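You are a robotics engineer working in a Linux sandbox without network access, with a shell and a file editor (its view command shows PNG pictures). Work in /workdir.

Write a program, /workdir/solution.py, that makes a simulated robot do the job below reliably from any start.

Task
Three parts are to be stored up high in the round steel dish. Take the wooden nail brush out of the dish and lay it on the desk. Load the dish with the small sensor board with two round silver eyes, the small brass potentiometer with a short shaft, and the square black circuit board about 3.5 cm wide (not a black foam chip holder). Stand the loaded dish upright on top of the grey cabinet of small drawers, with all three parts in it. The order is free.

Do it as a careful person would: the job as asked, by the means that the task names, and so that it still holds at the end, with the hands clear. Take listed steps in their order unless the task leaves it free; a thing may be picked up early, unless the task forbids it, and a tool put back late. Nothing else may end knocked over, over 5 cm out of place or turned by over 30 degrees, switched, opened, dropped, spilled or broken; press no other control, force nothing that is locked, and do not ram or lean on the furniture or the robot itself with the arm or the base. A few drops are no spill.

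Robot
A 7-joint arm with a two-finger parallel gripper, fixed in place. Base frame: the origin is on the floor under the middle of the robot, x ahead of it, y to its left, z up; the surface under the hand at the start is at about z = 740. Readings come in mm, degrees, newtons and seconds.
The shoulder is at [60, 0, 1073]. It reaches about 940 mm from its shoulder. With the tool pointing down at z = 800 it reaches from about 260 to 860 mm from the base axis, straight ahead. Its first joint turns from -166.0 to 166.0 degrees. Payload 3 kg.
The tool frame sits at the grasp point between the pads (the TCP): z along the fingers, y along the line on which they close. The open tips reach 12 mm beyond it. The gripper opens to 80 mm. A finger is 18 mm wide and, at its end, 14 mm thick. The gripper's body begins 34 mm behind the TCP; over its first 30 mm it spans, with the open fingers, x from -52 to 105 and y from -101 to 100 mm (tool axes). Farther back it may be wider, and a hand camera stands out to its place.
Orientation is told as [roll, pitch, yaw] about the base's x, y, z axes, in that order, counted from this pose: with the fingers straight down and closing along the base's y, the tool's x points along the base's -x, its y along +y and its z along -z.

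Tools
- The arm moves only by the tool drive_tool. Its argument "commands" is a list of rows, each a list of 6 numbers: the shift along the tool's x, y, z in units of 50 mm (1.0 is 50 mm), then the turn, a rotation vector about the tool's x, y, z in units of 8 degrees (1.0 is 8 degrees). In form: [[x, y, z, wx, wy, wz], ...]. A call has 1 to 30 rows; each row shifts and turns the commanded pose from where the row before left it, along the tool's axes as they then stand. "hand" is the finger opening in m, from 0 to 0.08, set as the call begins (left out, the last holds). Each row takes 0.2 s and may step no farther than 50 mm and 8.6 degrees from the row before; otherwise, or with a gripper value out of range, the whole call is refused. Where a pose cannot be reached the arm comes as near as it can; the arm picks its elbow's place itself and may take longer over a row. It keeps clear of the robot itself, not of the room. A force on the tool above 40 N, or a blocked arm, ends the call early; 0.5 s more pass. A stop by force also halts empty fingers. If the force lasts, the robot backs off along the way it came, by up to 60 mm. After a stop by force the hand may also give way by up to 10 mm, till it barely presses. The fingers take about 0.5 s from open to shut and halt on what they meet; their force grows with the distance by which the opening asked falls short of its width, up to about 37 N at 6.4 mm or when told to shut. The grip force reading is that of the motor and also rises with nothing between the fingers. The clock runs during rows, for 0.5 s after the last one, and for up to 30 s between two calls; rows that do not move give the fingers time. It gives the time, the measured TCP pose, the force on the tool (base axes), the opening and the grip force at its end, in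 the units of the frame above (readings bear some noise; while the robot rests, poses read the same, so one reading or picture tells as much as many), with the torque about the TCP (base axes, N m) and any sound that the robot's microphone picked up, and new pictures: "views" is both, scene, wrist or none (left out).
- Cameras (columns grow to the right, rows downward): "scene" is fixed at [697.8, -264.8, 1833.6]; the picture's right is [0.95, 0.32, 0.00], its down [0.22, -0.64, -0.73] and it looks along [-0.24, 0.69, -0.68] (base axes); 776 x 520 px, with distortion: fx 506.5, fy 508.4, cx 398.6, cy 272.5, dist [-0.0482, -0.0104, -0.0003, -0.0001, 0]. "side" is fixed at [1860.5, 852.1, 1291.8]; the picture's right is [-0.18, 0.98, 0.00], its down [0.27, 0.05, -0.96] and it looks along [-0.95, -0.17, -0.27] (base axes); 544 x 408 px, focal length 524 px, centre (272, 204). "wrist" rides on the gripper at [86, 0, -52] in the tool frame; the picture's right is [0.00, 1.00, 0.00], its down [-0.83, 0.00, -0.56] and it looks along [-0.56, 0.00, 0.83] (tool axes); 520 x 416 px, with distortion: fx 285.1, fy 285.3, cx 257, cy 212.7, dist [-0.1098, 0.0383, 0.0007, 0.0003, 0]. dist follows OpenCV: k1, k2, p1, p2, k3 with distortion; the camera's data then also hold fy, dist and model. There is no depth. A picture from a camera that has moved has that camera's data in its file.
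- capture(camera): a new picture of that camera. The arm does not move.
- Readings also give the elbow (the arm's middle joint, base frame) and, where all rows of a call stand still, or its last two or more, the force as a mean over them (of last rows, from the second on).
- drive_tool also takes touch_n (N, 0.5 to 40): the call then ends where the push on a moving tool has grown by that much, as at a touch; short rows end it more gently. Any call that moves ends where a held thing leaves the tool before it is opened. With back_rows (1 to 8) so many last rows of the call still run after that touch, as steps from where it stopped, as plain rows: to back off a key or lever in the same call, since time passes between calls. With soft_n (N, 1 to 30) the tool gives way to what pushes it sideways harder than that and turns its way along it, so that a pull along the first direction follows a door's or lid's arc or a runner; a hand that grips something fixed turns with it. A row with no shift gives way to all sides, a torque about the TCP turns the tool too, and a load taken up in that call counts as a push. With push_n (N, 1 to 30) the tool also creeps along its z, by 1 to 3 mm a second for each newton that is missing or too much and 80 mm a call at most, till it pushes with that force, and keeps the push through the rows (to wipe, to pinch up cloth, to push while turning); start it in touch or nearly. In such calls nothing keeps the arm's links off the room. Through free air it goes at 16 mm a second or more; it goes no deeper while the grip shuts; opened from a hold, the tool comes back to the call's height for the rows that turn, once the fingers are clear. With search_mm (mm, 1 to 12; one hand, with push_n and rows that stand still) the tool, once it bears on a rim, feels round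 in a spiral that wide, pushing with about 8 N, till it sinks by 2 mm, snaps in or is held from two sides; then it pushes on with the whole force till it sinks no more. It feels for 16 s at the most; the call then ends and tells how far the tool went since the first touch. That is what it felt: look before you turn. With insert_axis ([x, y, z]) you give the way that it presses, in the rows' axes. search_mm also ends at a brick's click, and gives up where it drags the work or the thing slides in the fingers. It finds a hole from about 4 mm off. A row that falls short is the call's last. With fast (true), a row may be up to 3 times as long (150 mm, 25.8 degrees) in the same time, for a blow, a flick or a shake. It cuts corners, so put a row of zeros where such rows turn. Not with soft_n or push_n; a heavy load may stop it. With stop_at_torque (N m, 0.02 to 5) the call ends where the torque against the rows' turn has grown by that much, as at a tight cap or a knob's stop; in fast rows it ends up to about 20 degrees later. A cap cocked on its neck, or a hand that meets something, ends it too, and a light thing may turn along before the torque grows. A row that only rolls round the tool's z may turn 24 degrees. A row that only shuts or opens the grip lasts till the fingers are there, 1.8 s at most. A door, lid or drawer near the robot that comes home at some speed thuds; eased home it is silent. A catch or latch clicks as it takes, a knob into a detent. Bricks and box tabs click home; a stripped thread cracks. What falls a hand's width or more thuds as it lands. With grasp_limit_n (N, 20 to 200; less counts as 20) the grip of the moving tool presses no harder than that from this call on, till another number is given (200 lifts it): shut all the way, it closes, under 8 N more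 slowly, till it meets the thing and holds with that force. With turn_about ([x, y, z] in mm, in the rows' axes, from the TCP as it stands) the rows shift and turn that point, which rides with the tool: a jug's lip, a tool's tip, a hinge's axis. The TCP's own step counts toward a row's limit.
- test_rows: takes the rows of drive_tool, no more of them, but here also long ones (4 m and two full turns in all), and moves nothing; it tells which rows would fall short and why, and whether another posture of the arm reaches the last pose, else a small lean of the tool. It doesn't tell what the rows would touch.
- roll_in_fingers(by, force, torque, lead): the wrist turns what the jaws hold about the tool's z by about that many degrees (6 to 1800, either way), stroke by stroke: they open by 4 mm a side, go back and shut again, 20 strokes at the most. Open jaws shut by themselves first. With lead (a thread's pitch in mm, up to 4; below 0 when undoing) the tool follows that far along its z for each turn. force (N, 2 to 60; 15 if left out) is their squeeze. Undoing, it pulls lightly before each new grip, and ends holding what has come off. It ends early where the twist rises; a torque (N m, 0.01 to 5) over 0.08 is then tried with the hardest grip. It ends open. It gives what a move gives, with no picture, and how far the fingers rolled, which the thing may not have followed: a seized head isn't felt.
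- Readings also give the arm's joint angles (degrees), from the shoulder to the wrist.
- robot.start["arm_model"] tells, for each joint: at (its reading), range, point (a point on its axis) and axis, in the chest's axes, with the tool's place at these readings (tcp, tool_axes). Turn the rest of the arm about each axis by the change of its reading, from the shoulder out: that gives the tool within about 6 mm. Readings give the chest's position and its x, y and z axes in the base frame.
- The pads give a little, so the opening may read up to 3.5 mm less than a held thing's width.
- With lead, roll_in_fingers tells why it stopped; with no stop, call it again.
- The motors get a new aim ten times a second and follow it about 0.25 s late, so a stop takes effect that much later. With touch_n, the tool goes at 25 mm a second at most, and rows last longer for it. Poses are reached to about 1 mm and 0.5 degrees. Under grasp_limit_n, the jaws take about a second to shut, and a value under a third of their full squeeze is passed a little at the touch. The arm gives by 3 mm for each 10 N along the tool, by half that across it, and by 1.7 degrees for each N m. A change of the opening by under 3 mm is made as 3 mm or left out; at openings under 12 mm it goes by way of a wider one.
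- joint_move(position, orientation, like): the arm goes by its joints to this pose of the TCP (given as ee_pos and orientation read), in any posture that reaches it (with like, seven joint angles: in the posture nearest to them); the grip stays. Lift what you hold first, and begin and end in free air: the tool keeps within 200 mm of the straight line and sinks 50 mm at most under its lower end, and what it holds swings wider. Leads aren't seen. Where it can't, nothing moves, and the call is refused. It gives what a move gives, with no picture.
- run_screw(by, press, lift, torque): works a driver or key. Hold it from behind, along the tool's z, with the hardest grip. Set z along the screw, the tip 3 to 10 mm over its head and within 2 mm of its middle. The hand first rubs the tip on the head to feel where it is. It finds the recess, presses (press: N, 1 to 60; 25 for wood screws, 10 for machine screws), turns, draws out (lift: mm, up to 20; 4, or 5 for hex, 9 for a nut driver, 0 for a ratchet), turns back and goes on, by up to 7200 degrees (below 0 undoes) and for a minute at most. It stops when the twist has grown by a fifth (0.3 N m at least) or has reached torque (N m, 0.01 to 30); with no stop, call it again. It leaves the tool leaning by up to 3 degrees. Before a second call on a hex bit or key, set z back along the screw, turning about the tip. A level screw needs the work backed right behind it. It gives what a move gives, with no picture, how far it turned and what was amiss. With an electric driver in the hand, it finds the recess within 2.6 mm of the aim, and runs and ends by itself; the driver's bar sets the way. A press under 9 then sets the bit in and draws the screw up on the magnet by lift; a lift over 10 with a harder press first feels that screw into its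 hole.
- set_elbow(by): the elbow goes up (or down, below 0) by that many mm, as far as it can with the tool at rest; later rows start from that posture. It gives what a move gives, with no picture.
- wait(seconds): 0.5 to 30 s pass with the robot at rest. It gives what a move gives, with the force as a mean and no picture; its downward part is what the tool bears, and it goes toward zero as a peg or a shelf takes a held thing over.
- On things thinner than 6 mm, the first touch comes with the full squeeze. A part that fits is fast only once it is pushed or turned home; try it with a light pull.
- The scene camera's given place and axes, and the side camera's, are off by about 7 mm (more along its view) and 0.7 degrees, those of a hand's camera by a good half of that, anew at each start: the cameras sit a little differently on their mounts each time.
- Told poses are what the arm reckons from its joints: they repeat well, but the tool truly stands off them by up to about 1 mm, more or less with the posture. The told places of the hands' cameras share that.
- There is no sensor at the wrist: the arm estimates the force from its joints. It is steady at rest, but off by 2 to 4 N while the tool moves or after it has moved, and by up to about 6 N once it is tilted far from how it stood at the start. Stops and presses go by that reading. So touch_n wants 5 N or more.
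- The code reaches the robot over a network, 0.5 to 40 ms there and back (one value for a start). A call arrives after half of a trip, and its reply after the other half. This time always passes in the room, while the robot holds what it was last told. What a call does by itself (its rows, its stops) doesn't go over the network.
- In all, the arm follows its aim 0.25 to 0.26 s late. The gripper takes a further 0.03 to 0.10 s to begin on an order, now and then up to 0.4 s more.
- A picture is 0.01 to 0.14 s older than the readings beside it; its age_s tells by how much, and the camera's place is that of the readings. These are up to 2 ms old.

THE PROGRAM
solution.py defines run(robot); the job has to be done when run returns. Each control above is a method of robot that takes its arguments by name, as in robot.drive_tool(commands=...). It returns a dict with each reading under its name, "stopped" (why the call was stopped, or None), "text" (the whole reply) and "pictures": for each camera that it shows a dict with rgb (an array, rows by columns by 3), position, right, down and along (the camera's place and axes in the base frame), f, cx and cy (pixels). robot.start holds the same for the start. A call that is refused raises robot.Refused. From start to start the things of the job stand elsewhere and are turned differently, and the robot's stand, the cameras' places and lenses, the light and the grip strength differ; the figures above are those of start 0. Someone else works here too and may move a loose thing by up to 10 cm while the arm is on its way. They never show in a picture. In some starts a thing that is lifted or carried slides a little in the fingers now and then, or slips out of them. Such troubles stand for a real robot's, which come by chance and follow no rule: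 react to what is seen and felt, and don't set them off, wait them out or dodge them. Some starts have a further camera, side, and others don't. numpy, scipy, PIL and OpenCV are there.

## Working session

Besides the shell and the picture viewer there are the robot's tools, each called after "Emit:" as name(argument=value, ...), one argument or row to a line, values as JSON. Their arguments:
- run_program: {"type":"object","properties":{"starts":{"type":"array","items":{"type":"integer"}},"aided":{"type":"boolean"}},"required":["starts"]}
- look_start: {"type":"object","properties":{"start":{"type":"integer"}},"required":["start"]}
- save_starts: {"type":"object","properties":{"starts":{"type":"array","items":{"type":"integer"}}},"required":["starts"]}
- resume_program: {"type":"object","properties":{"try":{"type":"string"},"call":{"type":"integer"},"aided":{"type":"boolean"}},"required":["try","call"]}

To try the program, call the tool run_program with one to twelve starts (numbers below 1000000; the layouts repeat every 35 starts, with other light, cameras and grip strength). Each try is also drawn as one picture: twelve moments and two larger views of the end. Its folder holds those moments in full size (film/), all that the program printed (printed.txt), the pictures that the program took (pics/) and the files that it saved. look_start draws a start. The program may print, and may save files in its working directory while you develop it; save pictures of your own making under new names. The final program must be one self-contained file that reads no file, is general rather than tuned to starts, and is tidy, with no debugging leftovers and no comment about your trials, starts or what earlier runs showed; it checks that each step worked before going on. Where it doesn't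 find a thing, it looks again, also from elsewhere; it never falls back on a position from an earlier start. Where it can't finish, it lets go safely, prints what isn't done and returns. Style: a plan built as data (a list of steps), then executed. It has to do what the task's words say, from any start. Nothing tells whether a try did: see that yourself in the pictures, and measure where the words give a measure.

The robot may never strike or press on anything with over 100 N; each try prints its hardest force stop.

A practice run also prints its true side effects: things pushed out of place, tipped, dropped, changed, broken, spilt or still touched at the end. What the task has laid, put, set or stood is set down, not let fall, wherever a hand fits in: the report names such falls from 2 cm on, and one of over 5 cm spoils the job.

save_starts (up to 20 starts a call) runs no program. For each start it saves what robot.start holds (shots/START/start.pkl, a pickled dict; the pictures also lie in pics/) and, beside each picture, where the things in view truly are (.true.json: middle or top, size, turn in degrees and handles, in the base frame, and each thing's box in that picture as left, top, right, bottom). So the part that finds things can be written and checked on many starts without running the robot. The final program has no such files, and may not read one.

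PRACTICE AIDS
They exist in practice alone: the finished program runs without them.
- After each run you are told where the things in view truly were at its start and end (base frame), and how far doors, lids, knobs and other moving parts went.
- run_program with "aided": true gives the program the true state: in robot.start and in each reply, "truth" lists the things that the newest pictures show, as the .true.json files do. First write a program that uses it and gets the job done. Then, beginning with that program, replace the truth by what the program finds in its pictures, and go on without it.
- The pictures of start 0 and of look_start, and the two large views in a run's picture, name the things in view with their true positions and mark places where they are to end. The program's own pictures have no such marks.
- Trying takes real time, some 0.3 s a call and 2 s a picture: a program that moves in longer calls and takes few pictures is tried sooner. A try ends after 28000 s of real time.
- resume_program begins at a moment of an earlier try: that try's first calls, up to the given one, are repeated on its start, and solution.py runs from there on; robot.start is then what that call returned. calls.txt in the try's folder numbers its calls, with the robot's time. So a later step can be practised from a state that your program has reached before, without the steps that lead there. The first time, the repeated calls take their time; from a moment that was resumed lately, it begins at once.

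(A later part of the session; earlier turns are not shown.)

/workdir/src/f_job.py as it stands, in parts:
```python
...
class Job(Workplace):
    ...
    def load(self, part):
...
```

```bash
cd /workdir; ls runs/032_start132/pics | grep png | tr '\n' ' '; python - <<'EOF'
import json,glob
for f in sorted(glob.glob('runs/032_start132/pics/*wrist.json'))[15:30]:
    j=json.load(open(f)); print(f[-14:],[round(x) for x in j['position']],[round(x,2) for x in j['along']])
EOF
```

```text
000_scene.png 000_side.png 000_wrist.png 005_wrist.png 009_wrist.png 014_wrist.png 019_wrist.png 027_wrist.png 034_wrist.png 038_wrist.png 042_wrist.png 045_wrist.png 049_wrist.png 054_wrist.png 058_wrist.png 062_wrist.png 068_wrist.png 086_wrist.png 093_wrist.png 098_wrist.png 104_wrist.png 113_wrist.png 123_wrist.png 128_wrist.png 139_wrist.png 147_wrist.png 158_wrist.png 162_wrist.png 168_wrist.png 176_wrist.png 186_wrist.png 190_wrist.png 195_wrist.png 217_wrist.png 086_wrist.json [786, 400, 882] [-0.57, -0.0, -0.82]
093_wrist.json [786, 400, 875] [-0.57, -0.0, -0.82]
098_wrist.json [564, 334, 964] [-0.27, 0.01, -0.96]
104_wrist.json [594, 262, 863] [-0.3, 0.48, -0.83]
113_wrist.json [254, 301, 883] [-0.29, 0.48, -0.83]
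123_wrist.json [273, 279, 1028] [-0.26, 0.39, -0.88]
128_wrist.json [461, 493, 955] [-0.1, 0.15, -0.98]
139_wrist.json [444, 375, 841] [0.13, 0.69, -0.71]
147_wrist.json [262, 340, 870] [-0.52, 0.45, -0.72]
158_wrist.json [301, 307, 1029] [-0.37, 0.29, -0.88]
162_wrist.json [352, 432, 950] [-0.14, 0.1, -0.98]
168_wrist.json [419, 365, 863] [-0.39, 0.41, -0.83]
176_wrist.json [173, 344, 886] [0.33, 0.45, -0.83]
186_wrist.json [122, 287, 1028] [0.29, 0.37, -0.88]
190_wrist.json [72, 354, 1028] [0.46, 0.13, -0.88]
```

```bash
cd /workdir && ls && wc -l src/*.py && cat src/f_job.py
```

```text
base.py
collect.py
debug.py
e1.py
e2.py
e3.py
e4.py
e5.py
e6.py
e7.py
e8.py
ex.sh
exp1.py
foam.pkl
fp0.txt
fp1.txt
glare.npy
kin.py
lg.sh
lib.py
mk.sh
mks.sh
mont.py
pics
r.pkl
runs
sab.py
shots
solution.py
src
src_019
src_026
start0
sub.py
t1.py
t10.py
t11.py
t12.py
t13.py
t14.py
t15.py
t16.py
t17.py
t18.py
t19.py
t2.py
t20.py
t21.py
t22.py
t3.py
t4.py
t5.py
t6.py
t7.py
t8.py
t9.py
tab.py
v
  112 src/a_head.py
  147 src/b_arm.py
  118 src/c_view.py
   93 src/d_desk.py
  227 src/e_shapes.py
  499 src/f_job.py
 1196 total


# ---------------------------------------------------------------- looking and moving about

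class Workplace:
    """What is known of the desk and the things on it, and the way round them."""

    ABOVE_ALL = DESK_Z + 370
    BOWL = Grid((0, 0), 100, 2.0)

    def __init__(self, robot):
        self.robot, self.arm = robot, Arm(robot)
        self.model = self.arm.model
        self.grid = Grid(self.model.shoulder, REACH + 140, 4.0)
        self.wood = self.mount = self.desk = None
        self.overview, self.recent = [], []
        self.known, self.bare_before = {}, {}
        self.cover = np.zeros((self.BOWL.size, self.BOWL.size), bool)
        self.carried, self.load_points = None, np.zeros((0, 3))

    def reliefs(self, without=None):
        """The desk with all that stands on it, and the dish with what lies in it."""
        if not self.desk:
            return []
        heights = self.desk.heights()
        for thing, sighting in self.known.items():
            if thing not in (without, DISH):
                top = sighting.place[2] + thing.shape.height - DESK_Z
                heights = np.maximum(heights, top * (self.grid.draw([sighting.corners()]) > 0.3))
        if DISH not in self.known:
            return [Relief(self.grid, heights)]
        place, radius = self.known[DISH].place, np.linalg.norm(self.BOWL.points(), axis=2)
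        wall = (radius > FLOOR_RADIUS) & (radius < RIM_RADIUS + 2) & (without is not DISH)
        bowl = np.maximum(self.cover * (FLOOR_HEIGHT + 15), wall * RIM_HEIGHT * ramp(radius, 44, RIM_RADIUS - 4))
        bowl += (bowl > 0) * (place[2] - DESK_Z)
        return [Relief(self.grid, heights), Relief(Grid(place, 100, self.BOWL.step), bowl)]

    def crowding(self, poses, opening, reliefs):
        points = in_base(poses, hand_points(0) + np.multiply.outer(opening, hand_points(1) - hand_points(0)))
        if self.arm.holding:
            points = np.hstack([points, in_base(poses, self.load_points)])
        return sum((relief.crowding(points) for relief in reliefs), np.zeros(len(poses)))

    def routes(self, goal):
        """Ways to the goal: straight, or over the top at some height, there also drawn in to an easy radius."""
        ends = np.array([self.arm.pose, goal])
        yield [goal]
        radius = self.model.radius(ends)[:, None]
        for rise, (least, most) in itertools.product((0, 30, 80, 180, 300), ((0, 2000), (420, 720), (480, 600))):
            over = ends.copy()
            over[:, 2] = min(ends[:, 2].max() + rise, max(ends[:, 2].max(), self.ABOVE_ALL + 20))
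            over[:, :2] += (ends[:, :2] - self.model.shoulder[:2]) * (radius.clip(least, most) / radius - 1)
            yield [*over, goal]

    def route_to(self, goal, reliefs):
        """The clearest and shortest way that the arm can follow, or None."""
        best, least, hang = None, np.inf, self.carried.hang if self.arm.holding else 0
        for route in self.routes(goal):
            legs = zip([self.arm.pose] + route, route)
            poses = np.vstack([self.model.between(a, b, 2 + int(np.abs(b - a).max() / 15)) for a, b in legs])
            length = np.linalg.norm(np.diff(poses[:, :3], axis=0), axis=1).sum()
            cost = length / 100 + self.crowding(shifted(poses, -10 * UP), self.arm.width, reliefs).sum()
            cost += sum(relief.crowding(poses[:, None, :3] + box(12, 12, -hang, 0)).sum() for relief in reliefs[:1])
            if cost < least:
                strains = self.model.strain(poses, slack=4)
                cost += strains[np.argmax(np.isfinite(strains)):].max()
                if cost < least and self.arm.can_follow(poses):
                    best, least = route, cost
        return best

    def go_to_best(self, poses, costs):
        """Travel to the cheapest of the poses that there is a way to, and give its index."""
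        reliefs = self.reliefs()
        for index in np.argsort(costs)[:8]:
            route = np.isfinite(costs[index]) and self.route_to(self.model.unwound(poses[index]), reliefs)
            if route:
                for pose in route:
                    self.arm.move(pose, step=22 if self.arm.holding else 42)
                    self.arm.raise_elbow()
                return index
        raise Trouble("the arm has no way there")

    def go_to_view(self, target, distance, lowest=DESK_Z, turn=None, slant=0, strict=0.1):
        """Have the hand camera look at the target, about so far off the vertical, and not from where it just was."""
        turns, pitch, aim, scale = combinations(range(-90, 181, 18), range(-30, 31, 6), (22, 34), (0.8, 1, 1.25))
        poses = np.zeros((len(turns), 6))
        poses[:, 4], poses[:, 5] = pitch, self.model.bearing(target) + turns
        axes, aim = axes_of(poses), np.radians(aim)
        ray = axes[..., 2] * np.cos(aim)[:, None] - axes[..., 0] * np.sin(aim)[:, None]
        camera = target - distance * scale[:, None] * ray
        poses[:, :3] = camera - axes @ CAMERA_ON_TOOL
        costs = self.model.strain(poses) + np.where(poses[:, 2] < lowest, np.inf, 4 * np.abs(scale - 1))
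        costs += strict * np.abs(np.degrees(np.arccos(-ray[:, 2].clip(-1, 1))) - slant)
        costs += np.abs(poses[:, 5] - self.arm.pose[5]) / 100 if turn is None else np.abs(turns - turn) / 30
        costs += self.crowding(shifted(poses, -25 * UP), OPEN, self.reliefs())
        for view in self.recent[-2:]:
            costs += 3 * (1 - ramp(np.linalg.norm(camera - view.place, axis=1), 0, 0.3 * distance))
        self.go_to_best(poses, costs)

    def picture(self):
        return self.robot.capture(camera="wrist")["pictures"]["wrist"], self.arm.pose, self.arm.width

    def view_from(self, picture, pose, opening):
        view = View(picture, self.wood)
        view.place = view.place + view.axes @ self.mount
        for side in (-1, 1):
            view.hide(in_base(pose, finger_points(opening, [side]) * (1.4, 1, 1)))
        if self.arm.holding:
            view.hide(in_base(pose, 1.15 * self.load_points))
        return view

    def look(self):
        self.recent = self.recent[-1:] + [self.view_from(*self.picture())]
        self.desk.carve(self.recent[-1])
        return self.recent[-1:]

    def desk_within_reach(self):
        """Points on the desk, from the robot's right to its left."""
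        spots = self.grid.points()[self.desk.core if self.desk else bare_wood(self.grid, first_sight(self.robot), 0.3)]
        spots = spots[(self.model.radius(spots) < REACH) & (np.abs(self.model.bearing(spots)) < 125)]
        return spots[np.argsort(self.model.bearing(spots))]

    def survey(self):
        """Take pictures of all of the desk that is within reach, from above everything on it."""
        spots, count = self.desk_within_reach(), 8 if self.desk else 6
        spots = kmeans2(spots, spots[(2 * np.arange(count) + 1) * len(spots) // (2 * count)], minit="matrix")[0]
        pictures = []
        for spot, turn in zip(spots[np.argsort(-self.model.bearing(spots))], itertools.cycle((-20, 60, 10, 90))):
            self.go_to_view(np.r_[spot, DESK_Z], 470, self.ABOVE_ALL, turn)
            pictures.append(self.picture())
        if not self.desk:
            self.wood = wood_colour(np.vstack([picture["rgb"] for picture, _, _ in pictures]))
            self.mount = mount_shift([View(picture, self.wood) for picture, _, _ in pictures], *pictures[-1][1:])
        self.overview = [self.view_from(*picture) for picture in pictures]
        self.desk = Desk(self.grid, self.overview)
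        for view in self.overview:
            self.desk.carve(view)
        for sighting in self.known.values():
            self.desk.clear(sighting)

    def note(self, thing, sighting):
        self.known[thing] = sighting
        self.desk.clear(sighting)

    def spot(self, thing, views, near, half):
        """The thing's sighting within half of near, or None.

        Once handled it may lie any way up, in the dish or where the desk was bare before.
        """
        found = thing.shape.search(views, near, half, thing.least_score)
        if thing in self.bare_before:
            taken = self.grid.draw([other.corners() for key, other in self.known.items() if key is not thing])
            bare = self.bare_before[thing] & (cv2.dilate(taken, disc(3)) == 0) | (near[2] > DESK_Z)
            for shape in thing.fallen:
                found += shape.search(views, near, half, FALLEN_SCORE, lambda points: bare[self.grid.cells(points)])
        return best_of(found)

    def inspect(self, thing, place):
        """Look for the thing round about a place, from close by and from farther off; True if it is there."""
        close = 175 + 1.4 * thing.shape.radius
        for distance in (close, close + 120):
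            self.go_to_view(place + thing.shape.height * UP, distance, slant=thing.slant)
            sighting = self.spot(thing, self.look(), place, 130)
            if sighting and (distance > close or np.linalg.norm(sighting.place - place) > 45):
                self.go_to_view(sighting.place + thing.shape.height * UP, close, slant=thing.slant)
                sighting = self.spot(thing, self.look(), sighting.place, 130)
            if sighting:
                self.note(thing, sighting)
                return True
        return False

    def guesses(self, thing, views, beyond):
        """Places on the desk, or so far beyond the wood, that look like the thing, the likeliest first."""
        found = thing.shape.find(views, np.r_[self.grid.middle, DESK_Z], REACH + 80, lambda points: (
            (self.model.radius(points) < REACH + 80) & (self.desk.away[self.grid.cells(points)] < beyond)))
        return [sighting.place for sighting in found[:4] if sighting.score > 0.55 * thing.least_score]

    def follow_guesses(self, thing):
        return any(self.inspect(thing, place) for place in self.guesses(thing, self.overview, 12))

    def room_on_cabinet(self, place):
        """How far the place lies within the edge of the cabinet's top."""
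        cabinet = self.known[CABINET]
        return (cabinet.shape.corners.max(0) - np.abs((place - cabinet.place) @ turn_z(cabinet.yaw)))[:2].min()

    def ground(self, place):
        """The point under the place, on the cabinet or else on the desk."""
        return np.r_[place[:2], DESK_Z + CABINET.shape.height * (self.room_on_cabinet(place) > 0)]

    def is_still_there(self, thing):
        return thing in self.known and self.inspect(thing, self.ground(self.known[thing].place))

    def search(self, thing):
        """Look where the overview suggests; take a new one if that fails, or if the thing has moved since."""
        if thing in self.known or not self.follow_guesses(thing):
            self.survey()
            if not self.follow_guesses(thing):
                raise Trouble(f"the {thing.name} is not to be seen")

    def locate(self, thing):
        if not self.is_still_there(thing):
            self.search(thing)

    def confirm(self, thing):
        """A last look from where the hand is; gives how far the thing lies from where it was expected."""
        before, views = self.known[thing], self.look()
        shapes, yaws = (thing.shape, *thing.fallen * (thing in self.bare_before)), before.yaw + np.arange(-18, 19, 6.0)
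        now = best_of(shape.refine(views, shape.fit(views, before.place, 26, 2.0, yaws)) for shape in shapes)
        least = 0.8 * min(thing.least_score, before.score)
        share = views[0].share_seen(now.corners() + RIM_HEIGHT * UP) if thing is DISH else 1
        if now.score < least * max(share, 0.35) or np.linalg.norm(now.place - before.place) > 15:
            raise Trouble(f"the {thing.name} is no longer where it was")
        self.note(thing, now)
        return now.place - before.place

    def contents(self):
        """The cells of the dish's smooth floor on which something lies, in the newest picture."""
        place, view = self.known[DISH].place, self.recent[-1]
        detail = view.flatten(view.detail, Grid(place, 100, self.BOWL.step), place[2] + FLOOR_HEIGHT + 6)
        floor = np.linalg.norm(self.BOWL.points(), axis=2) < FLOOR_RADIUS - 8
        marked = floor & (detail > 0.011 + 3 * np.percentile(detail[floor], 25))
        return ndimage.binary_opening(ndimage.binary_fill_holes(ndimage.binary_closing(marked, disc(2))), disc(1))


# ---------------------------------------------------------------- the job

def backed_off(poses, distance):
    return shifted(poses, -distance * axes_of(poses)[..., 2])


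class Job(Workplace):
    """The steps of the plan. Each raises Trouble if it did not work, and can then be begun again."""

    HOVER = 58.0

    def __init__(self, robot):
        super().__init__(robot)
        self.done, self.sweep, self.misses = set(), [], []
        self.grasp = self.taken = None

    def rim_grasps(self, dish):
        side, sign = combinations(range(0, 360, 10), (-1, 1))
        places = dish.place + RIM_GRIP[0] * heading(side) + RIM_GRIP[1] * UP
        poses = np.column_stack([places, -sign * WALL_LEAN, 0 * side, side - 90 * sign])
        shelving = {roll: self.shelf_poses(roll)[1].min() for roll in (-WALL_LEAN, WALL_LEAN)}
        return poses, np.full(len(poses), DISH.play), np.array([shelving[roll] for roll in poses[:, 3]])

    @staticmethod
    def top_grasps(thing, sighting):
        turn, pitch, slide = combinations(range(0, 360, 15), range(-20, 21, 5), (-6, 0, 6))
        places = sighting.place + slide[:, None] * heading(sighting.yaw + turn)
        poses = backed_off(np.column_stack([places, 0 * turn, pitch, sighting.yaw + turn]), 8)
        poses[:, 2] += thing.tip_height + sighting.place[2] - in_base(poses, finger_points(0))[..., 2].min(1)
        openings = np.ptp(thing.shape.corners @ heading(turn + 90).T, axis=0) + thing.play
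        openings += 2 * thing.pins * np.abs(heading(turn)[:, 1])
        askew, crosswise = np.abs((turn + 45) % 90 - 45), (turn + 45) % 180 >= 90
        costs = np.abs(pitch) / thing.easy_lean + np.abs(slide) / 8 + (askew / 12) ** 2 + 3 * crosswise
        return poses, openings, np.where(openings < OPEN, costs, np.inf)

    def grasps(self, thing):
        """Poses that take hold of the thing, the openings that they need, and their costs, high after a failure."""
        sighting = self.known[thing]
        poses, openings, costs = self.rim_grasps(sighting) if thing is DISH else self.top_grasps(thing, sighting)
        costs += self.model.strain(poses) + self.model.strain(backed_off(poses, self.HOVER))
        for miss in self.misses:
            near = np.linalg.norm(poses[:, :3] - miss[:3], axis=1) < 25
            likeness = near * (axes_of(poses)[..., 1] @ axes_of(miss)[:, 1])
            same, mirrored = likeness > 0.9, likeness < -0.9
            costs, openings = costs + 7 * same + 4 * mirrored, np.minimum(openings + 7 * (same | mirrored), OPEN)
        return poses, openings, costs + self.crowding(poses, openings, self.reliefs(without=thing))

    def pick_up(self, thing):
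        poses, openings, costs = self.grasps(thing)
        choice = self.go_to_best(backed_off(poses, self.HOVER), costs)
        self.misses.append(poses[choice])
        self.arm.set_fingers(openings[choice])
        self.confirm(thing)
        grasp = self.grasps(thing)[0][choice]
        self.arm.move(backed_off(grasp, self.HOVER - 6))
        if self.arm.feel(grasp) and self.arm.pose[2] > grasp[2] + thing.leeway:
            raise Trouble(f"the hand met something over the {thing.name}")
        self.bare_before[thing] = self.desk.bare.copy()
        self.arm.set_fingers(0)
        if not thing.widths[0] < self.arm.width < thing.widths[1]:
            self.let_go(openings[choice])
            raise Trouble(f"the fingers missed the {thing.name}")
        self.misses.pop()
        self.carried, self.grasp, self.taken = thing, self.arm.pose, self.known.pop(thing)
        corners = np.vstack([self.taken.place, self.taken.corners(), (self.taken.corners() + self.taken.place) / 2])
        self.load_points = (corners - self.grasp[:3]) @ axes_of(self.grasp)
        self.arm.holding = True
        self.arm.move(shifted(self.grasp, max(45, thing.hang - 38) * UP), step=12)

    def let_go(self, opening):
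        self.arm.move(shifted(self.arm.pose, 0.8 * UP))
        self.arm.set_fingers(opening)
        self.arm.move(backed_off(self.arm.pose, self.HOVER), step=12)

    def carry_over(self, places, costs, opening, height):
        """Carry the held thing to over the best of these places, and give the pose that would set it down there."""
        index, tilt, yaw = combinations(range(len(places)), range(-20, 21, 10), range(0, 360, 20))
        index = index.astype(int)
        poses = np.column_stack([places[index], 0 * yaw, self.grasp[4] + tilt, self.grasp[5] + yaw])
        poses[:, :3] -= axes_of(poses) @ self.load_points[0]
        costs = costs[index] + np.abs(tilt) / 10 + np.abs(self.model.unwound(poses)[:, 5] - self.arm.pose[5]) / 150
        costs += self.model.strain(poses) + self.crowding(poses, opening, self.reliefs())
        choice = self.go_to_best(shifted(poses, height * UP), costs)
        return poses[choice], places[index[choice]]

    def set_down(self, pose, opening):
        """Lower the held thing until it rests, and let go of it."""
        self.arm.move(np.r_[pose[:2], self.arm.pose[2], pose[3:]])
        touched = any(self.arm.feel(shifted(pose, -depth * UP)) for depth in (12, 30))
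        early = self.arm.pose[2] > pose[2] + 20
        if early and self.carried is BRUSH:
            self.lay_over()
            self.let_go(opening)
        if early or not touched:
            raise Trouble("it did not come to rest where it should")
        self.let_go(opening)
        self.carried = None

    def left_under(self, pose):
        """Where the thing that was last held is to be expected, if it left the hand at this pose."""
        place = self.ground(in_base(pose, self.load_points)[0])
        return replace(self.taken, place=place, yaw=self.taken.yaw + pose[5] - self.grasp[5])

    def lay_over(self):
        """Draw the hand along under a light push, so that what hangs from it turns flat about its lower end."""
        self.arm.move(shifted(self.arm.pose, 8 * UP + 40 * heading(self.arm.pose[5])))
        self.arm.drive([Arm.REST] * 4 + [[0.08, 0, 0, 0, 0, 0]] * 18 + [Arm.REST] * 26, push_n=10)

    def shelf_poses(self, roll):
        """Poses that stand the dish, held by its rim with this roll, on the cabinet, and their costs."""
        cabinet = self.known[CABINET]
        along, yaw = combinations(range(-100, 101, 20), range(0, 360, 10))
        places = cabinet.place + along[:, None] * heading(cabinet.yaw) + CABINET.shape.height * UP
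        places += RIM_GRIP[0] * heading(yaw - 90 * np.sign(roll)) + RIM_GRIP[1] * UP
        poses = np.column_stack([places, np.full(len(yaw), roll), 0 * yaw, yaw])
        return poses, self.model.strain(poses) + self.model.strain(shifted(poses, 40 * UP)) + np.abs(along) / 100

    def find_cabinet(self, cabinet):
        """Sweep the desk from high up, then measure the likeliest plain top from two sides."""
        def view_of(place, distance, turn=None):
            top = np.r_[place[:2], DESK_Z + cabinet.shape.height]
            self.go_to_view(top, distance, self.ABOVE_ALL + 20, turn, strict=0.03)
            return self.look()[0]

        bearings = self.model.bearing(self.desk_within_reach())
        for bearing in np.linspace(*np.percentile(bearings, (8, 92)).clip(-88, 88), 4 + len(self.sweep) // 4):
            with suppress(Trouble):
                self.sweep.append(view_of(self.model.shoulder + 720 * heading(bearing), 470, turn=0))
        for place in self.guesses(cabinet, self.sweep, 140):
            sighting = self.spot(cabinet, [view_of(place, 380), view_of(place, 440)], place, 150)
            if sighting:
                return self.note(cabinet, sighting)
        raise Trouble("the cabinet is not to be seen")

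    def unload(self, brush):
        if not self.arm.holding:
            self.locate(DISH)
            floor = self.known[DISH].place + FLOOR_HEIGHT * UP
            inside = self.BOWL.area(self.contents()) > 300 and self.spot(brush, self.recent[-1:], floor, 40)
            self.note(brush, inside) if inside else self.locate(brush)
            if np.linalg.norm(self.known[brush].place - floor) < FLOOR_RADIUS:
                self.known[brush].place[2] = floor[2]
            self.pick_up(brush)
        opening = self.arm.width + brush.play
        pose, place = self.carry_over(*self.free_places(), opening, brush.hang - 24)
        view, under = self.look()[0], Grid(place, 50, 2.0)
        if view.flatten(view.looks["solid"] * view.looks["rough"] * view.seen, under, DESK_Z).mean() > 0.015:
            self.desk.empty[:, self.grid.draw([under.points().reshape(-1, 2)]) > 0.5] = False
            raise Trouble("something lies where the brush was to go")
        self.set_down(pose, opening)
        self.known[brush] = self.left_under(pose)
        self.confirm(brush)

    def free_places(self):
        """Bare places on the desk, not far from the dish, and their costs."""
        bare = np.isinf(self.reliefs()[0].tops[0]) & self.desk.core
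        to_dish = np.linalg.norm(self.grid.points() - self.known[DISH].place[:2], axis=2)
        room = np.minimum(ndimage.distance_transform_edt(bare) * self.grid.step, to_dish - RIM_RADIUS - 25)
        costs = np.where(self.desk.middle & (room > 55), to_dish / 300 - np.minimum(room, 120) / 15, np.inf)[::6, ::6]
        best = np.argsort(costs.ravel())[:40]
        spots = self.grid.points()[::6, ::6].reshape(-1, 2)[best]
        return np.column_stack([spots, np.full(len(best), DESK_Z)]), costs.ravel()[best]

    def has_gained(self, part):
        """Look into the dish; True if it holds something new that is large enough to be the part."""
        self.locate(DISH)
        contents = self.contents()
        new = contents & ~ndimage.binary_dilation(self.cover, disc(2))
        gained = self.BOWL.area(new) > 0.5 * part.area
        self.cover |= contents & gained
        return gained

    def load(self, part):
        if self.arm.holding:
            self.locate(DISH)
        else:
            if not self.is_still_there(part):
                if part in self.bare_before and self.has_gained(part):
                    return
                self.search(part)
            self.pick_up(part)
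        rims, _, rim_costs = self.grasps(DISH)
        offsets = lattice(range(-32, 33, 8), range(-32, 33, 8), [FLOOR_HEIGHT])
        offsets = offsets[np.hypot(*offsets[:, :2].T) < 35]
        places, opening = self.known[DISH].place + offsets, self.arm.width + 10
        spread = np.linalg.norm(places - rims[np.argmin(rim_costs), :3], axis=1) + np.linalg.norm(offsets, axis=1)
        pose, _ = self.carry_over(places, -spread / 25, opening, 65)
        pose = shifted(pose, self.confirm(DISH))
        footprint = self.BOWL.draw([in_base(pose, self.load_points) - self.known[DISH].place]) > 0.5
        self.set_down(pose, opening)
        if not self.has_gained(part):
            raise Trouble(f"the {part.name} is not to be seen in the dish")
        self.cover |= footprint

    def look_for_spills(self, dish):
        """If the dish has slipped over the desk, parts that have jumped out have to be loaded anew."""
        if dish not in self.bare_before or self.known[dish].place[2] > DESK_Z:
            return
        self.locate(dish)
        self.cover = self.contents()
        self.survey()
        for part in PARTS:
            self.bare_before[part] = self.bare_before[dish]
            if self.inspect(part, self.known[dish].place) or self.follow_guesses(part):
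                self.done.discard((Job.load, part))
                raise Trouble(f"the {part.name} lies on the desk again")

    def shelve(self, dish):
        if not self.arm.holding:
            self.locate(dish)
            self.pick_up(dish)
        poses, costs = self.shelf_poses(np.sign(self.grasp[3]) * WALL_LEAN)
        pose = poses[self.go_to_best(shifted(poses, 40 * UP), costs)]
        self.set_down(pose, dish.play)
        self.known[dish] = self.left_under(pose)

    def check_shelf(self, dish):
        """The dish has to stand well within the cabinet's top, as full as it was."""
        if not self.is_still_there(dish):
            raise Trouble("the dish is not to be seen on the cabinet")
        if self.room_on_cabinet(self.known[dish].place) < FLOOR_RADIUS:
            self.done.discard((Job.shelve, dish))
            raise Trouble("the dish stands over the cabinet's edge")
        if self.BOWL.area(self.contents()) < sum(part.area for part in PARTS):
            raise Trouble("the parts are not all to be seen in the dish")

    def recover(self):
        """Note where a lost thing is to be looked for, and get clear."""
        if self.carried and not self.arm.holding:
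            self.known[self.carried] = self.left_under(self.arm.pose)
            self.done.discard((Job.look_for_spills, self.carried))
            self.carried = None
        self.arm.raise_elbow()
        self.arm.move(shifted(self.arm.pose, 30 * UP))

    def put_back(self):
        """Set a held thing down where it was taken from, or else where it is."""
        if self.arm.holding:
            with suppress(Trouble):
                self.go_to_best([shifted(self.grasp, 45 * UP)], [0])
            self.arm.feel(np.r_[self.arm.pose[:2], DESK_Z, self.arm.pose[3:]])
            self.let_go(self.arm.width + 15)


Step = namedtuple("Step", "words action thing")
PLAN = [
    Step("survey the desk", lambda job, _: job.survey(), None),
    Step("find the cabinet", Job.find_cabinet, CABINET),
    Step("lay the nail brush on the desk", Job.unload, BRUSH),
    *(Step(f"put the {part.name} in the dish", Job.load, part) for part in PARTS),
    Step("see that nothing is spilt", Job.look_for_spills, DISH),
    Step("stand the dish on the cabinet", Job.shelve, DISH),
    Step("check the dish on the cabinet", Job.check_shelf, DISH),
]
TRIES = 8


def run(robot):
    job, tries, failures = Job(robot), Counter(), (Trouble, robot.Refused)
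    while left := [step for step in PLAN if (step.action, step.thing) not in job.done]:
        step = left[0]
        if tries[step] == TRIES:
            with suppress(*failures):
                job.put_back()
            print("Not done: " + "; ".join(step.words for step in left) + ".")
            return
        tries[step] += 1
        try:
            step.action(job, step.thing)
            job.done.add((step.action, step.thing))
        except failures as trouble:
            print(f"Trying to {step.words}: {trouble}.")
            with suppress(*failures):
                job.recover()
    print("Done: the brush lies on the desk and the loaded dish stands on the cabinet.")
```

```bash
cd /workdir && cat src/a_head.py src/e_shapes.py
```

```text
"""Empty the steel dish, load it with three small parts and stand it on the drawer cabinet.

Lengths are mm, angles degrees. A pose is [x, y, z, roll, pitch, yaw] of the TCP in the base frame.
"""
import itertools
from collections import Counter, namedtuple
from contextlib import suppress
from dataclasses import dataclass, replace

import cv2
import numpy as np
from scipy import ndimage
from scipy.cluster.vq import kmeans2
from scipy.spatial.transform import Rotation

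DESK_Z = 740.0
REACH = 900.0
TIP = 12.0
OPEN = 80.0
UP = np.array([0.0, 0.0, 1.0])
TOOL_DOWN = np.diag([-1.0, 1.0, -1.0])
PAD_MIDDLE = np.array([0.0, 6.0, 1.5])
CAMERA_ON_TOOL = np.array([86.0, 0.0, -52.0])


class Trouble(Exception):
    """A step did not work; it may be tried again after a new look."""


# ---------------------------------------------------------------- geometry

def heading(angle):
    """Level unit vector(s) at this angle from the base's x."""
    a = np.radians(angle)
    return np.stack([np.cos(a), np.sin(a), np.zeros_like(a)], -1)


def turn_z(angle):
    return Rotation.from_euler("z", angle, degrees=True).as_matrix()


def axes_of(pose):
    """The tool's axes, as columns, for one pose or many."""
    return Rotation.from_euler("xyz", np.asarray(pose)[..., 3:], degrees=True).as_matrix() @ TOOL_DOWN


def in_base(pose, points):
    """Points given in the tool's frame, in the base frame, for one pose or many."""
    return np.asarray(points) @ np.swapaxes(axes_of(pose), -1, -2) + np.asarray(pose)[..., None, :3]


def shifted(pose, shift):
    out = np.array(pose, float)
    out[..., :3] += shift
    return out


def combinations(*values):
    """One array for each argument, running through all their combinations."""
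    return np.array(list(itertools.product(*values)), float).T


def lattice(xs, ys, zs):
    return combinations(xs, ys, zs).T


def ramp(value, low, high):
    return np.clip((value - low) / (high - low), 0, 1).astype(np.float32)


def blur(image, sigma):
    return cv2.GaussianBlur(image.astype(np.float32), (0, 0), sigma)


def disc(radius):
    return cv2.getStructuringElement(cv2.MORPH_ELLIPSE, (2 * max(1, int(round(radius))) + 1,) * 2)


class Grid:
    """A square, level raster: columns run along x and rows along y."""

    def __init__(self, centre, half, step):
        self.step = step
        self.size = 2 * int(round(half / step)) + 1
        self.middle = np.array(centre[:2], float)
        self.origin = self.middle - step * (self.size // 2)

    def point(self, row, col):
        return self.origin + self.step * np.stack([col, row], -1)

    def points(self):
        return self.point(*np.indices((self.size, self.size)))

    def area(self, cells):
        return cells.sum() * self.step ** 2

    def best(self, score):
        return self.point(*np.unravel_index(np.argmax(score), score.shape))

    def cells(self, points):
        """The rows and the columns that the points fall in."""
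        cell = np.rint((points[..., :2] - self.origin) / self.step).astype(int).clip(0, self.size - 1)
        return cell[..., 1], cell[..., 0]

    def draw(self, clouds):
        """The share of each cell that the convex hulls of these point clouds cover."""
        fine = np.zeros((4 * self.size, 4 * self.size), np.uint8)
        for cloud in clouds:
            corners = np.rint(4 * (cloud[:, :2] - self.origin) / self.step + 1.5).astype(np.int32)
            cv2.fillConvexPoly(fine, cv2.convexHull(corners), 255)
        return cv2.resize(fine, (self.size, self.size), interpolation=cv2.INTER_AREA).astype(np.float32) / 255



# ---------------------------------------------------------------- shapes and how they are found

def box(half_x, half_y, low, high):
    return lattice((-half_x, half_x), (-half_y, half_y), (low, high))


def post(radius, low, high, x=0.0, y=0.0):
    """An upright cylinder."""
    ring = radius * heading(np.arange(0, 360, 20.0)) + (x, y, 0)
    return np.vstack([ring + low * UP, ring + high * UP])


def roller(radius, first, last, z):
    """A cylinder that lies along y."""
    return post(radius, first, last, y=z)[:, [0, 2, 1]]


@dataclass
class Sighting:
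    """A shape's foot point and turn, and how well it fits the pictures there."""
    shape: "Shape"
    place: np.ndarray
    yaw: float
    score: float

    def corners(self):
        return self.shape.corners @ turn_z(self.yaw).T + self.place


def best_of(sightings):
    return max(sightings, key=lambda sighting: sighting.score, default=None)


class Shape:
    """Something to be matched against pictures, on level ground at a known height."""

    radius, height, period, guesses = 0.0, 0.0, 360, 1

    def fit(self, views, near, half, step, yaws):
        grid = Grid(near, half + self.radius + 12, step)
        scores = self.scores(views, grid, near[2], yaws)
        scores[:, np.abs(grid.points() - near[:2]).max(2) > half] = -1
        best = np.argmax(scores.max((1, 2)))
        return Sighting(self, np.r_[grid.best(scores[best]), near[2]], yaws[best], float(scores[best].max()))

    def find(self, views, near, half, allowed):
        """Sightings at allowed places within half of near, the best first."""
        grid = Grid(near, half + self.radius + 12, max(4.0, self.radius / 30))
        promise = self.promise(views, grid, near[2])
        wanted = promise == ndimage.maximum_filter(promise, 7)
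        wanted[grid.cells(near)] = True
        wanted &= (np.abs(grid.points() - near[:2]).max(2) <= half) & allowed(grid.points())
        spots = grid.points()[wanted][np.argsort(-promise[wanted])[:self.guesses]]
        doubt = np.clip(self.radius / 2, 14, 24)
        found = [self.fit(views, np.r_[spot, near[2]], doubt, grid.step / 2, self.turns) for spot in spots]
        return sorted(found, key=lambda sighting: -sighting.score)

    def refine(self, views, rough):
        yaws = rough.yaw + np.linspace(-0.7, 0.7, 11) * self.period / len(self.turns)
        return self.fit(views, rough.place, 5, 0.5 + self.radius / 150, yaws)

    def identify(self, views, rough):
        """The exact fit, with all doubts about a rough one settled."""
        return self.refine(views, rough)

    def search(self, views, near, half, least_score, allowed=lambda points: True):
        """Exact fits at allowed places within half of near that are good enough."""
        found = [self.identify(views, rough) for rough in self.find(views, near, half, allowed)[:2]]
        return [fit for fit in found if fit.score >= least_score and allowed(fit.place)]


class Body(Shape):
    """Convex pieces, matched by their silhouettes; each layer is (weight, look, pieces)."""

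    def __init__(self, period, *layers):
        self.period, self.turns, self.guesses = period, np.arange(0, period, 12.0), 8
        self.layers = layers
        self.corners = np.vstack([piece for _, _, pieces in layers for piece in pieces])
        self.radius, self.height = np.hypot(*self.corners[:, :2].T).max(), self.corners[:, 2].max()

    def promise(self, views, grid, ground):
        """High where a blob of the right size and look lies."""
        level, size = ground + self.height / 2, self.radius / grid.step
        total, count = 0.0, 0.2
        for view in views:
            look = sum(weight * view.looks[name] for weight, name, _ in self.layers)
            look, seen = view.flatten(look, grid, level), view.flatten(view.seen, grid, level)
            seen *= np.linalg.norm(grid.points() - view.place[:2], axis=2) < 1.2 * (view.place[2] - level)
            total += seen * (blur(look, 0.4 * size) - 1.3 * blur(look, 1.1 * size))
            count += seen
        return total / count

    def scores(self, views, grid, ground, yaws):
        """In the nearest view: the look inside the silhouette less that in a band round it."""
        level, centre = ground + self.height / 2, np.r_[grid.middle, ground]
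        views = [view for view in views if view.share_seen(centre + post(0.8 * self.radius, 0, self.height)) > 0.9]
        scores = np.zeros((len(yaws), grid.size, grid.size), np.float32)
        if not views:
            return scores
        view = min(views, key=lambda view: np.linalg.norm(view.place - centre))
        patch = Grid(centre, self.radius + 0.6 * self.height + 6, grid.step)
        for weight, name, pieces in self.layers:
            look = view.flatten(view.looks[name], grid, level)
            for score, yaw in zip(scores, yaws):
                inside = patch.draw([view.cast(piece @ turn_z(yaw).T + centre, level) for piece in pieces])
                round_it = cv2.dilate(inside, disc(4.5 / grid.step)) - inside
                kernel = inside / inside.sum() - round_it / round_it.sum()
                score += weight * cv2.filter2D(look, -1, kernel)
        return scores


class Board(Body):
    """The nearly square circuit board: wider than a foam chip holder, and not bare round a single chip."""

    FOAM = Body(180, (1, "solid", [box(13, 17, 0, 8)]))

    def identify(self, views, rough):
        """Its rows of components run along its x; they tell its turn better than its sides do."""
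        turned = [replace(rough, yaw=rough.yaw + quarter) for quarter in (0, 90)]
        grid = Grid(rough.place, 12, 0.7)
        strength, direction = views[-1].edges(grid, rough.place[2] + 6)
        grain = (direction / (strength[..., None] + 0.1 ** 2)).mean((0, 1))
        best = max((self.refine(views, guess) for guess in turned),
                   key=lambda fit: fit.score - 0.5 * grain @ heading(2 * fit.yaw)[:2])
        foam = best_of(self.FOAM.refine(views, guess) for guess in turned)
        is_board = best.score > foam.score - 0.02 and self.speck_spread(views[-1], best.place) > 4.6
        return best if is_board else replace(best, score=0.0)

    @staticmethod
    def speck_spread(view, place):
        """How far the bright specks on it spread, in the direction where that is least."""
        grid = Grid(place, 24, 0.5)
        light = blur(view.flatten(view.colour[..., 2].copy(), grid, place[2] + 6), 0.8)
        specks = ramp(cv2.morphologyEx(light, cv2.MORPH_TOPHAT, disc(5)), 0.08, 0.2)
        on_it = np.linalg.norm(grid.points() - place[:2], axis=2) < 15
        return np.sqrt(np.linalg.eigvalsh(np.cov(grid.points()[on_it].T, aweights=specks[on_it] + 1e-4))[0])


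class Outline(Shape):
    """A level, closed line at a height, matched by the edges along it and, if it is plain, by their lack within."""

    def __init__(self, period, height, corners, plain):
        self.period, self.turns, self.guesses = period, np.arange(0, period, 4.0), 4
        self.height, self.corners, self.plain = height, corners, plain
        self.radius = np.hypot(*corners[:, :2].T).max()
        sides = np.roll(corners, -1, 0) - corners
        self.points = np.vstack([corner + np.arange(0, 1, 1 / np.linalg.norm(side))[:, None] * side
                                 for corner, side in zip(corners, sides)])

    def promise(self, views, grid, ground):
        return self.scores(views, grid, ground, self.turns).max(0)

    def scores(self, views, grid, ground, yaws):
        level, total, count = ground + self.height, 0.0, 0.1
        for view in views:
            strength, direction = view.edges(grid, level)
            busy = np.maximum(strength / (strength + 0.05 ** 2), view.flatten(view.looks["wood"], grid, level))
            seen = cv2.erode(view.flatten(view.seen, grid, level), np.ones((5, 5)))[..., None]
            total += seen * np.dstack([direction / (strength[..., None] + 0.02 ** 2), busy])
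            count += seen
        along_x, along_diagonal, busy = cv2.split(((total + (0, 0, 0.03)) / count).astype(np.float32))
        patch, scores = Grid((0, 0), self.radius + 4, grid.step), []
        for yaw in yaws:
            points = self.points @ turn_z(yaw).T
            dx, dy, _ = (np.roll(points, -1, 0) - points).T
            line = np.zeros((patch.size, patch.size, 3), np.float32)
            np.add.at(line, patch.cells(points), -heading(2 * np.degrees(np.arctan2(dy, dx))) / len(points))
            within = patch.draw([0.85 * points])
            scores.append(cv2.filter2D(along_x, -1, line[..., 0]) + cv2.filter2D(along_diagonal, -1, line[..., 1])
                          - (cv2.filter2D(busy, -1, within / within.sum()) if self.plain else 0))
        return np.array(scores)


# ---------------------------------------------------------------- the things of the job

@dataclass(frozen=True)
class Thing:
    """How a thing is told and taken.

    It has to fit its shape with least_score; after a fall it may look like one of the fallen shapes instead.
    It is best seen from slant off the vertical: steel glares when it is seen from straight above.
    The fingers close along its y if they can, leaning by no more than easy_lean. They open by play more than it is
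    wide, and by pins more on each side where they close along its x. Their tips go to tip_height over its foot, or
    to leeway above that, and must end between the two widths. If it swings down in them, it reaches to hang below
    the TCP. Lying flat, it covers area.
    """
    name: str
    shape: Shape
    least_score: float
    fallen: tuple = ()
    slant: float = 0.0
    play: float = 16.0
    pins: float = 0.0
    easy_lean: float = 10.0
    tip_height: float = 0.0
    leeway: float = 5.0
    widths: tuple = ()
    hang: float = 0.0
    area: float = 0.0


RIM_RADIUS, RIM_HEIGHT, FLOOR_RADIUS, FLOOR_HEIGHT, WALL_LEAN = 74.0, 42.0, 58.0, 14.0, 20.0
RIM_GRIP = (RIM_RADIUS - 3.7, RIM_HEIGHT - 7.5)
BRUSH_WOOD = np.vstack([post(10, 0, 12, x, y) for x in (-37, 37) for y in (-8, 8)])
BRUSH_ON_BACK = Body(180, (0.15, "beech", [BRUSH_WOOD]), (0.75, "rough", [box(38, 12, 19, 34)]))
BRUSH_ON_SIDES = [Body(180, (0.9, "beech", [box(45, 9, 6, 35) - (0, 8 * side, 0)]),
                       (0.3, "rough", [box(39, 7, 8, 32) + (0, 10 * side, 0)])) for side in (-1, 1)]
SENSOR_PIECES = [box(10, 22.5, 0, 3), post(8, 0, 14, y=-13.3), post(8, 0, 14, y=13.3)]
BOARD_PIECES = [box(16, 17, 0, 2), box(12, 9, 0, 8)]
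POT_PIECES = [roller(8.3, -10.5, -2.5, 8.3), roller(3.3, -2.5, 10.5, 8)]

CABINET = Thing("cabinet", Outline(180, 300, box(200, 80, 0, 0)[[0, 2, 6, 4]], plain=True), 0.42)
DISH = Thing("dish", Outline(1, RIM_HEIGHT, RIM_RADIUS * heading(np.arange(0, 360, 6.0)), plain=False), 0.55,
             slant=28, play=26, widths=(1, 8))
BRUSH = Thing("nail brush", Body(180, (1, "beech", [BRUSH_WOOD + 22 * UP])), 0.21, (BRUSH_ON_BACK, *BRUSH_ON_SIDES),
              play=22, tip_height=12, leeway=12, widths=(24, 44), hang=90)
SENSOR = Thing("sensor board", Body(180, (1, "solid", SENSOR_PIECES)), 0.66,
               (Body(180, (0.46, "solid", SENSOR_PIECES)),), pins=7, tip_height=1.5, widths=(10, 48), area=900)
BOARD = Thing("black board", Board(180, (1, "solid", BOARD_PIECES)), 0.68,
              (Body(180, (0.4, "solid", BOARD_PIECES)),), easy_lean=4, tip_height=-5, leeway=10, widths=(14, 37),
              area=1050)
POT = Thing("potentiometer", Body(360, (0.6, "solid", POT_PIECES), (0.4, "brass", POT_PIECES[:1])), 0.48,
            (Body(360, (0.46, "solid", POT_PIECES)),), pins=9, tip_height=2, widths=(6, 26), area=220)
PARTS = (SENSOR, BOARD, POT)
FALLEN_SCORE = 0.25
```

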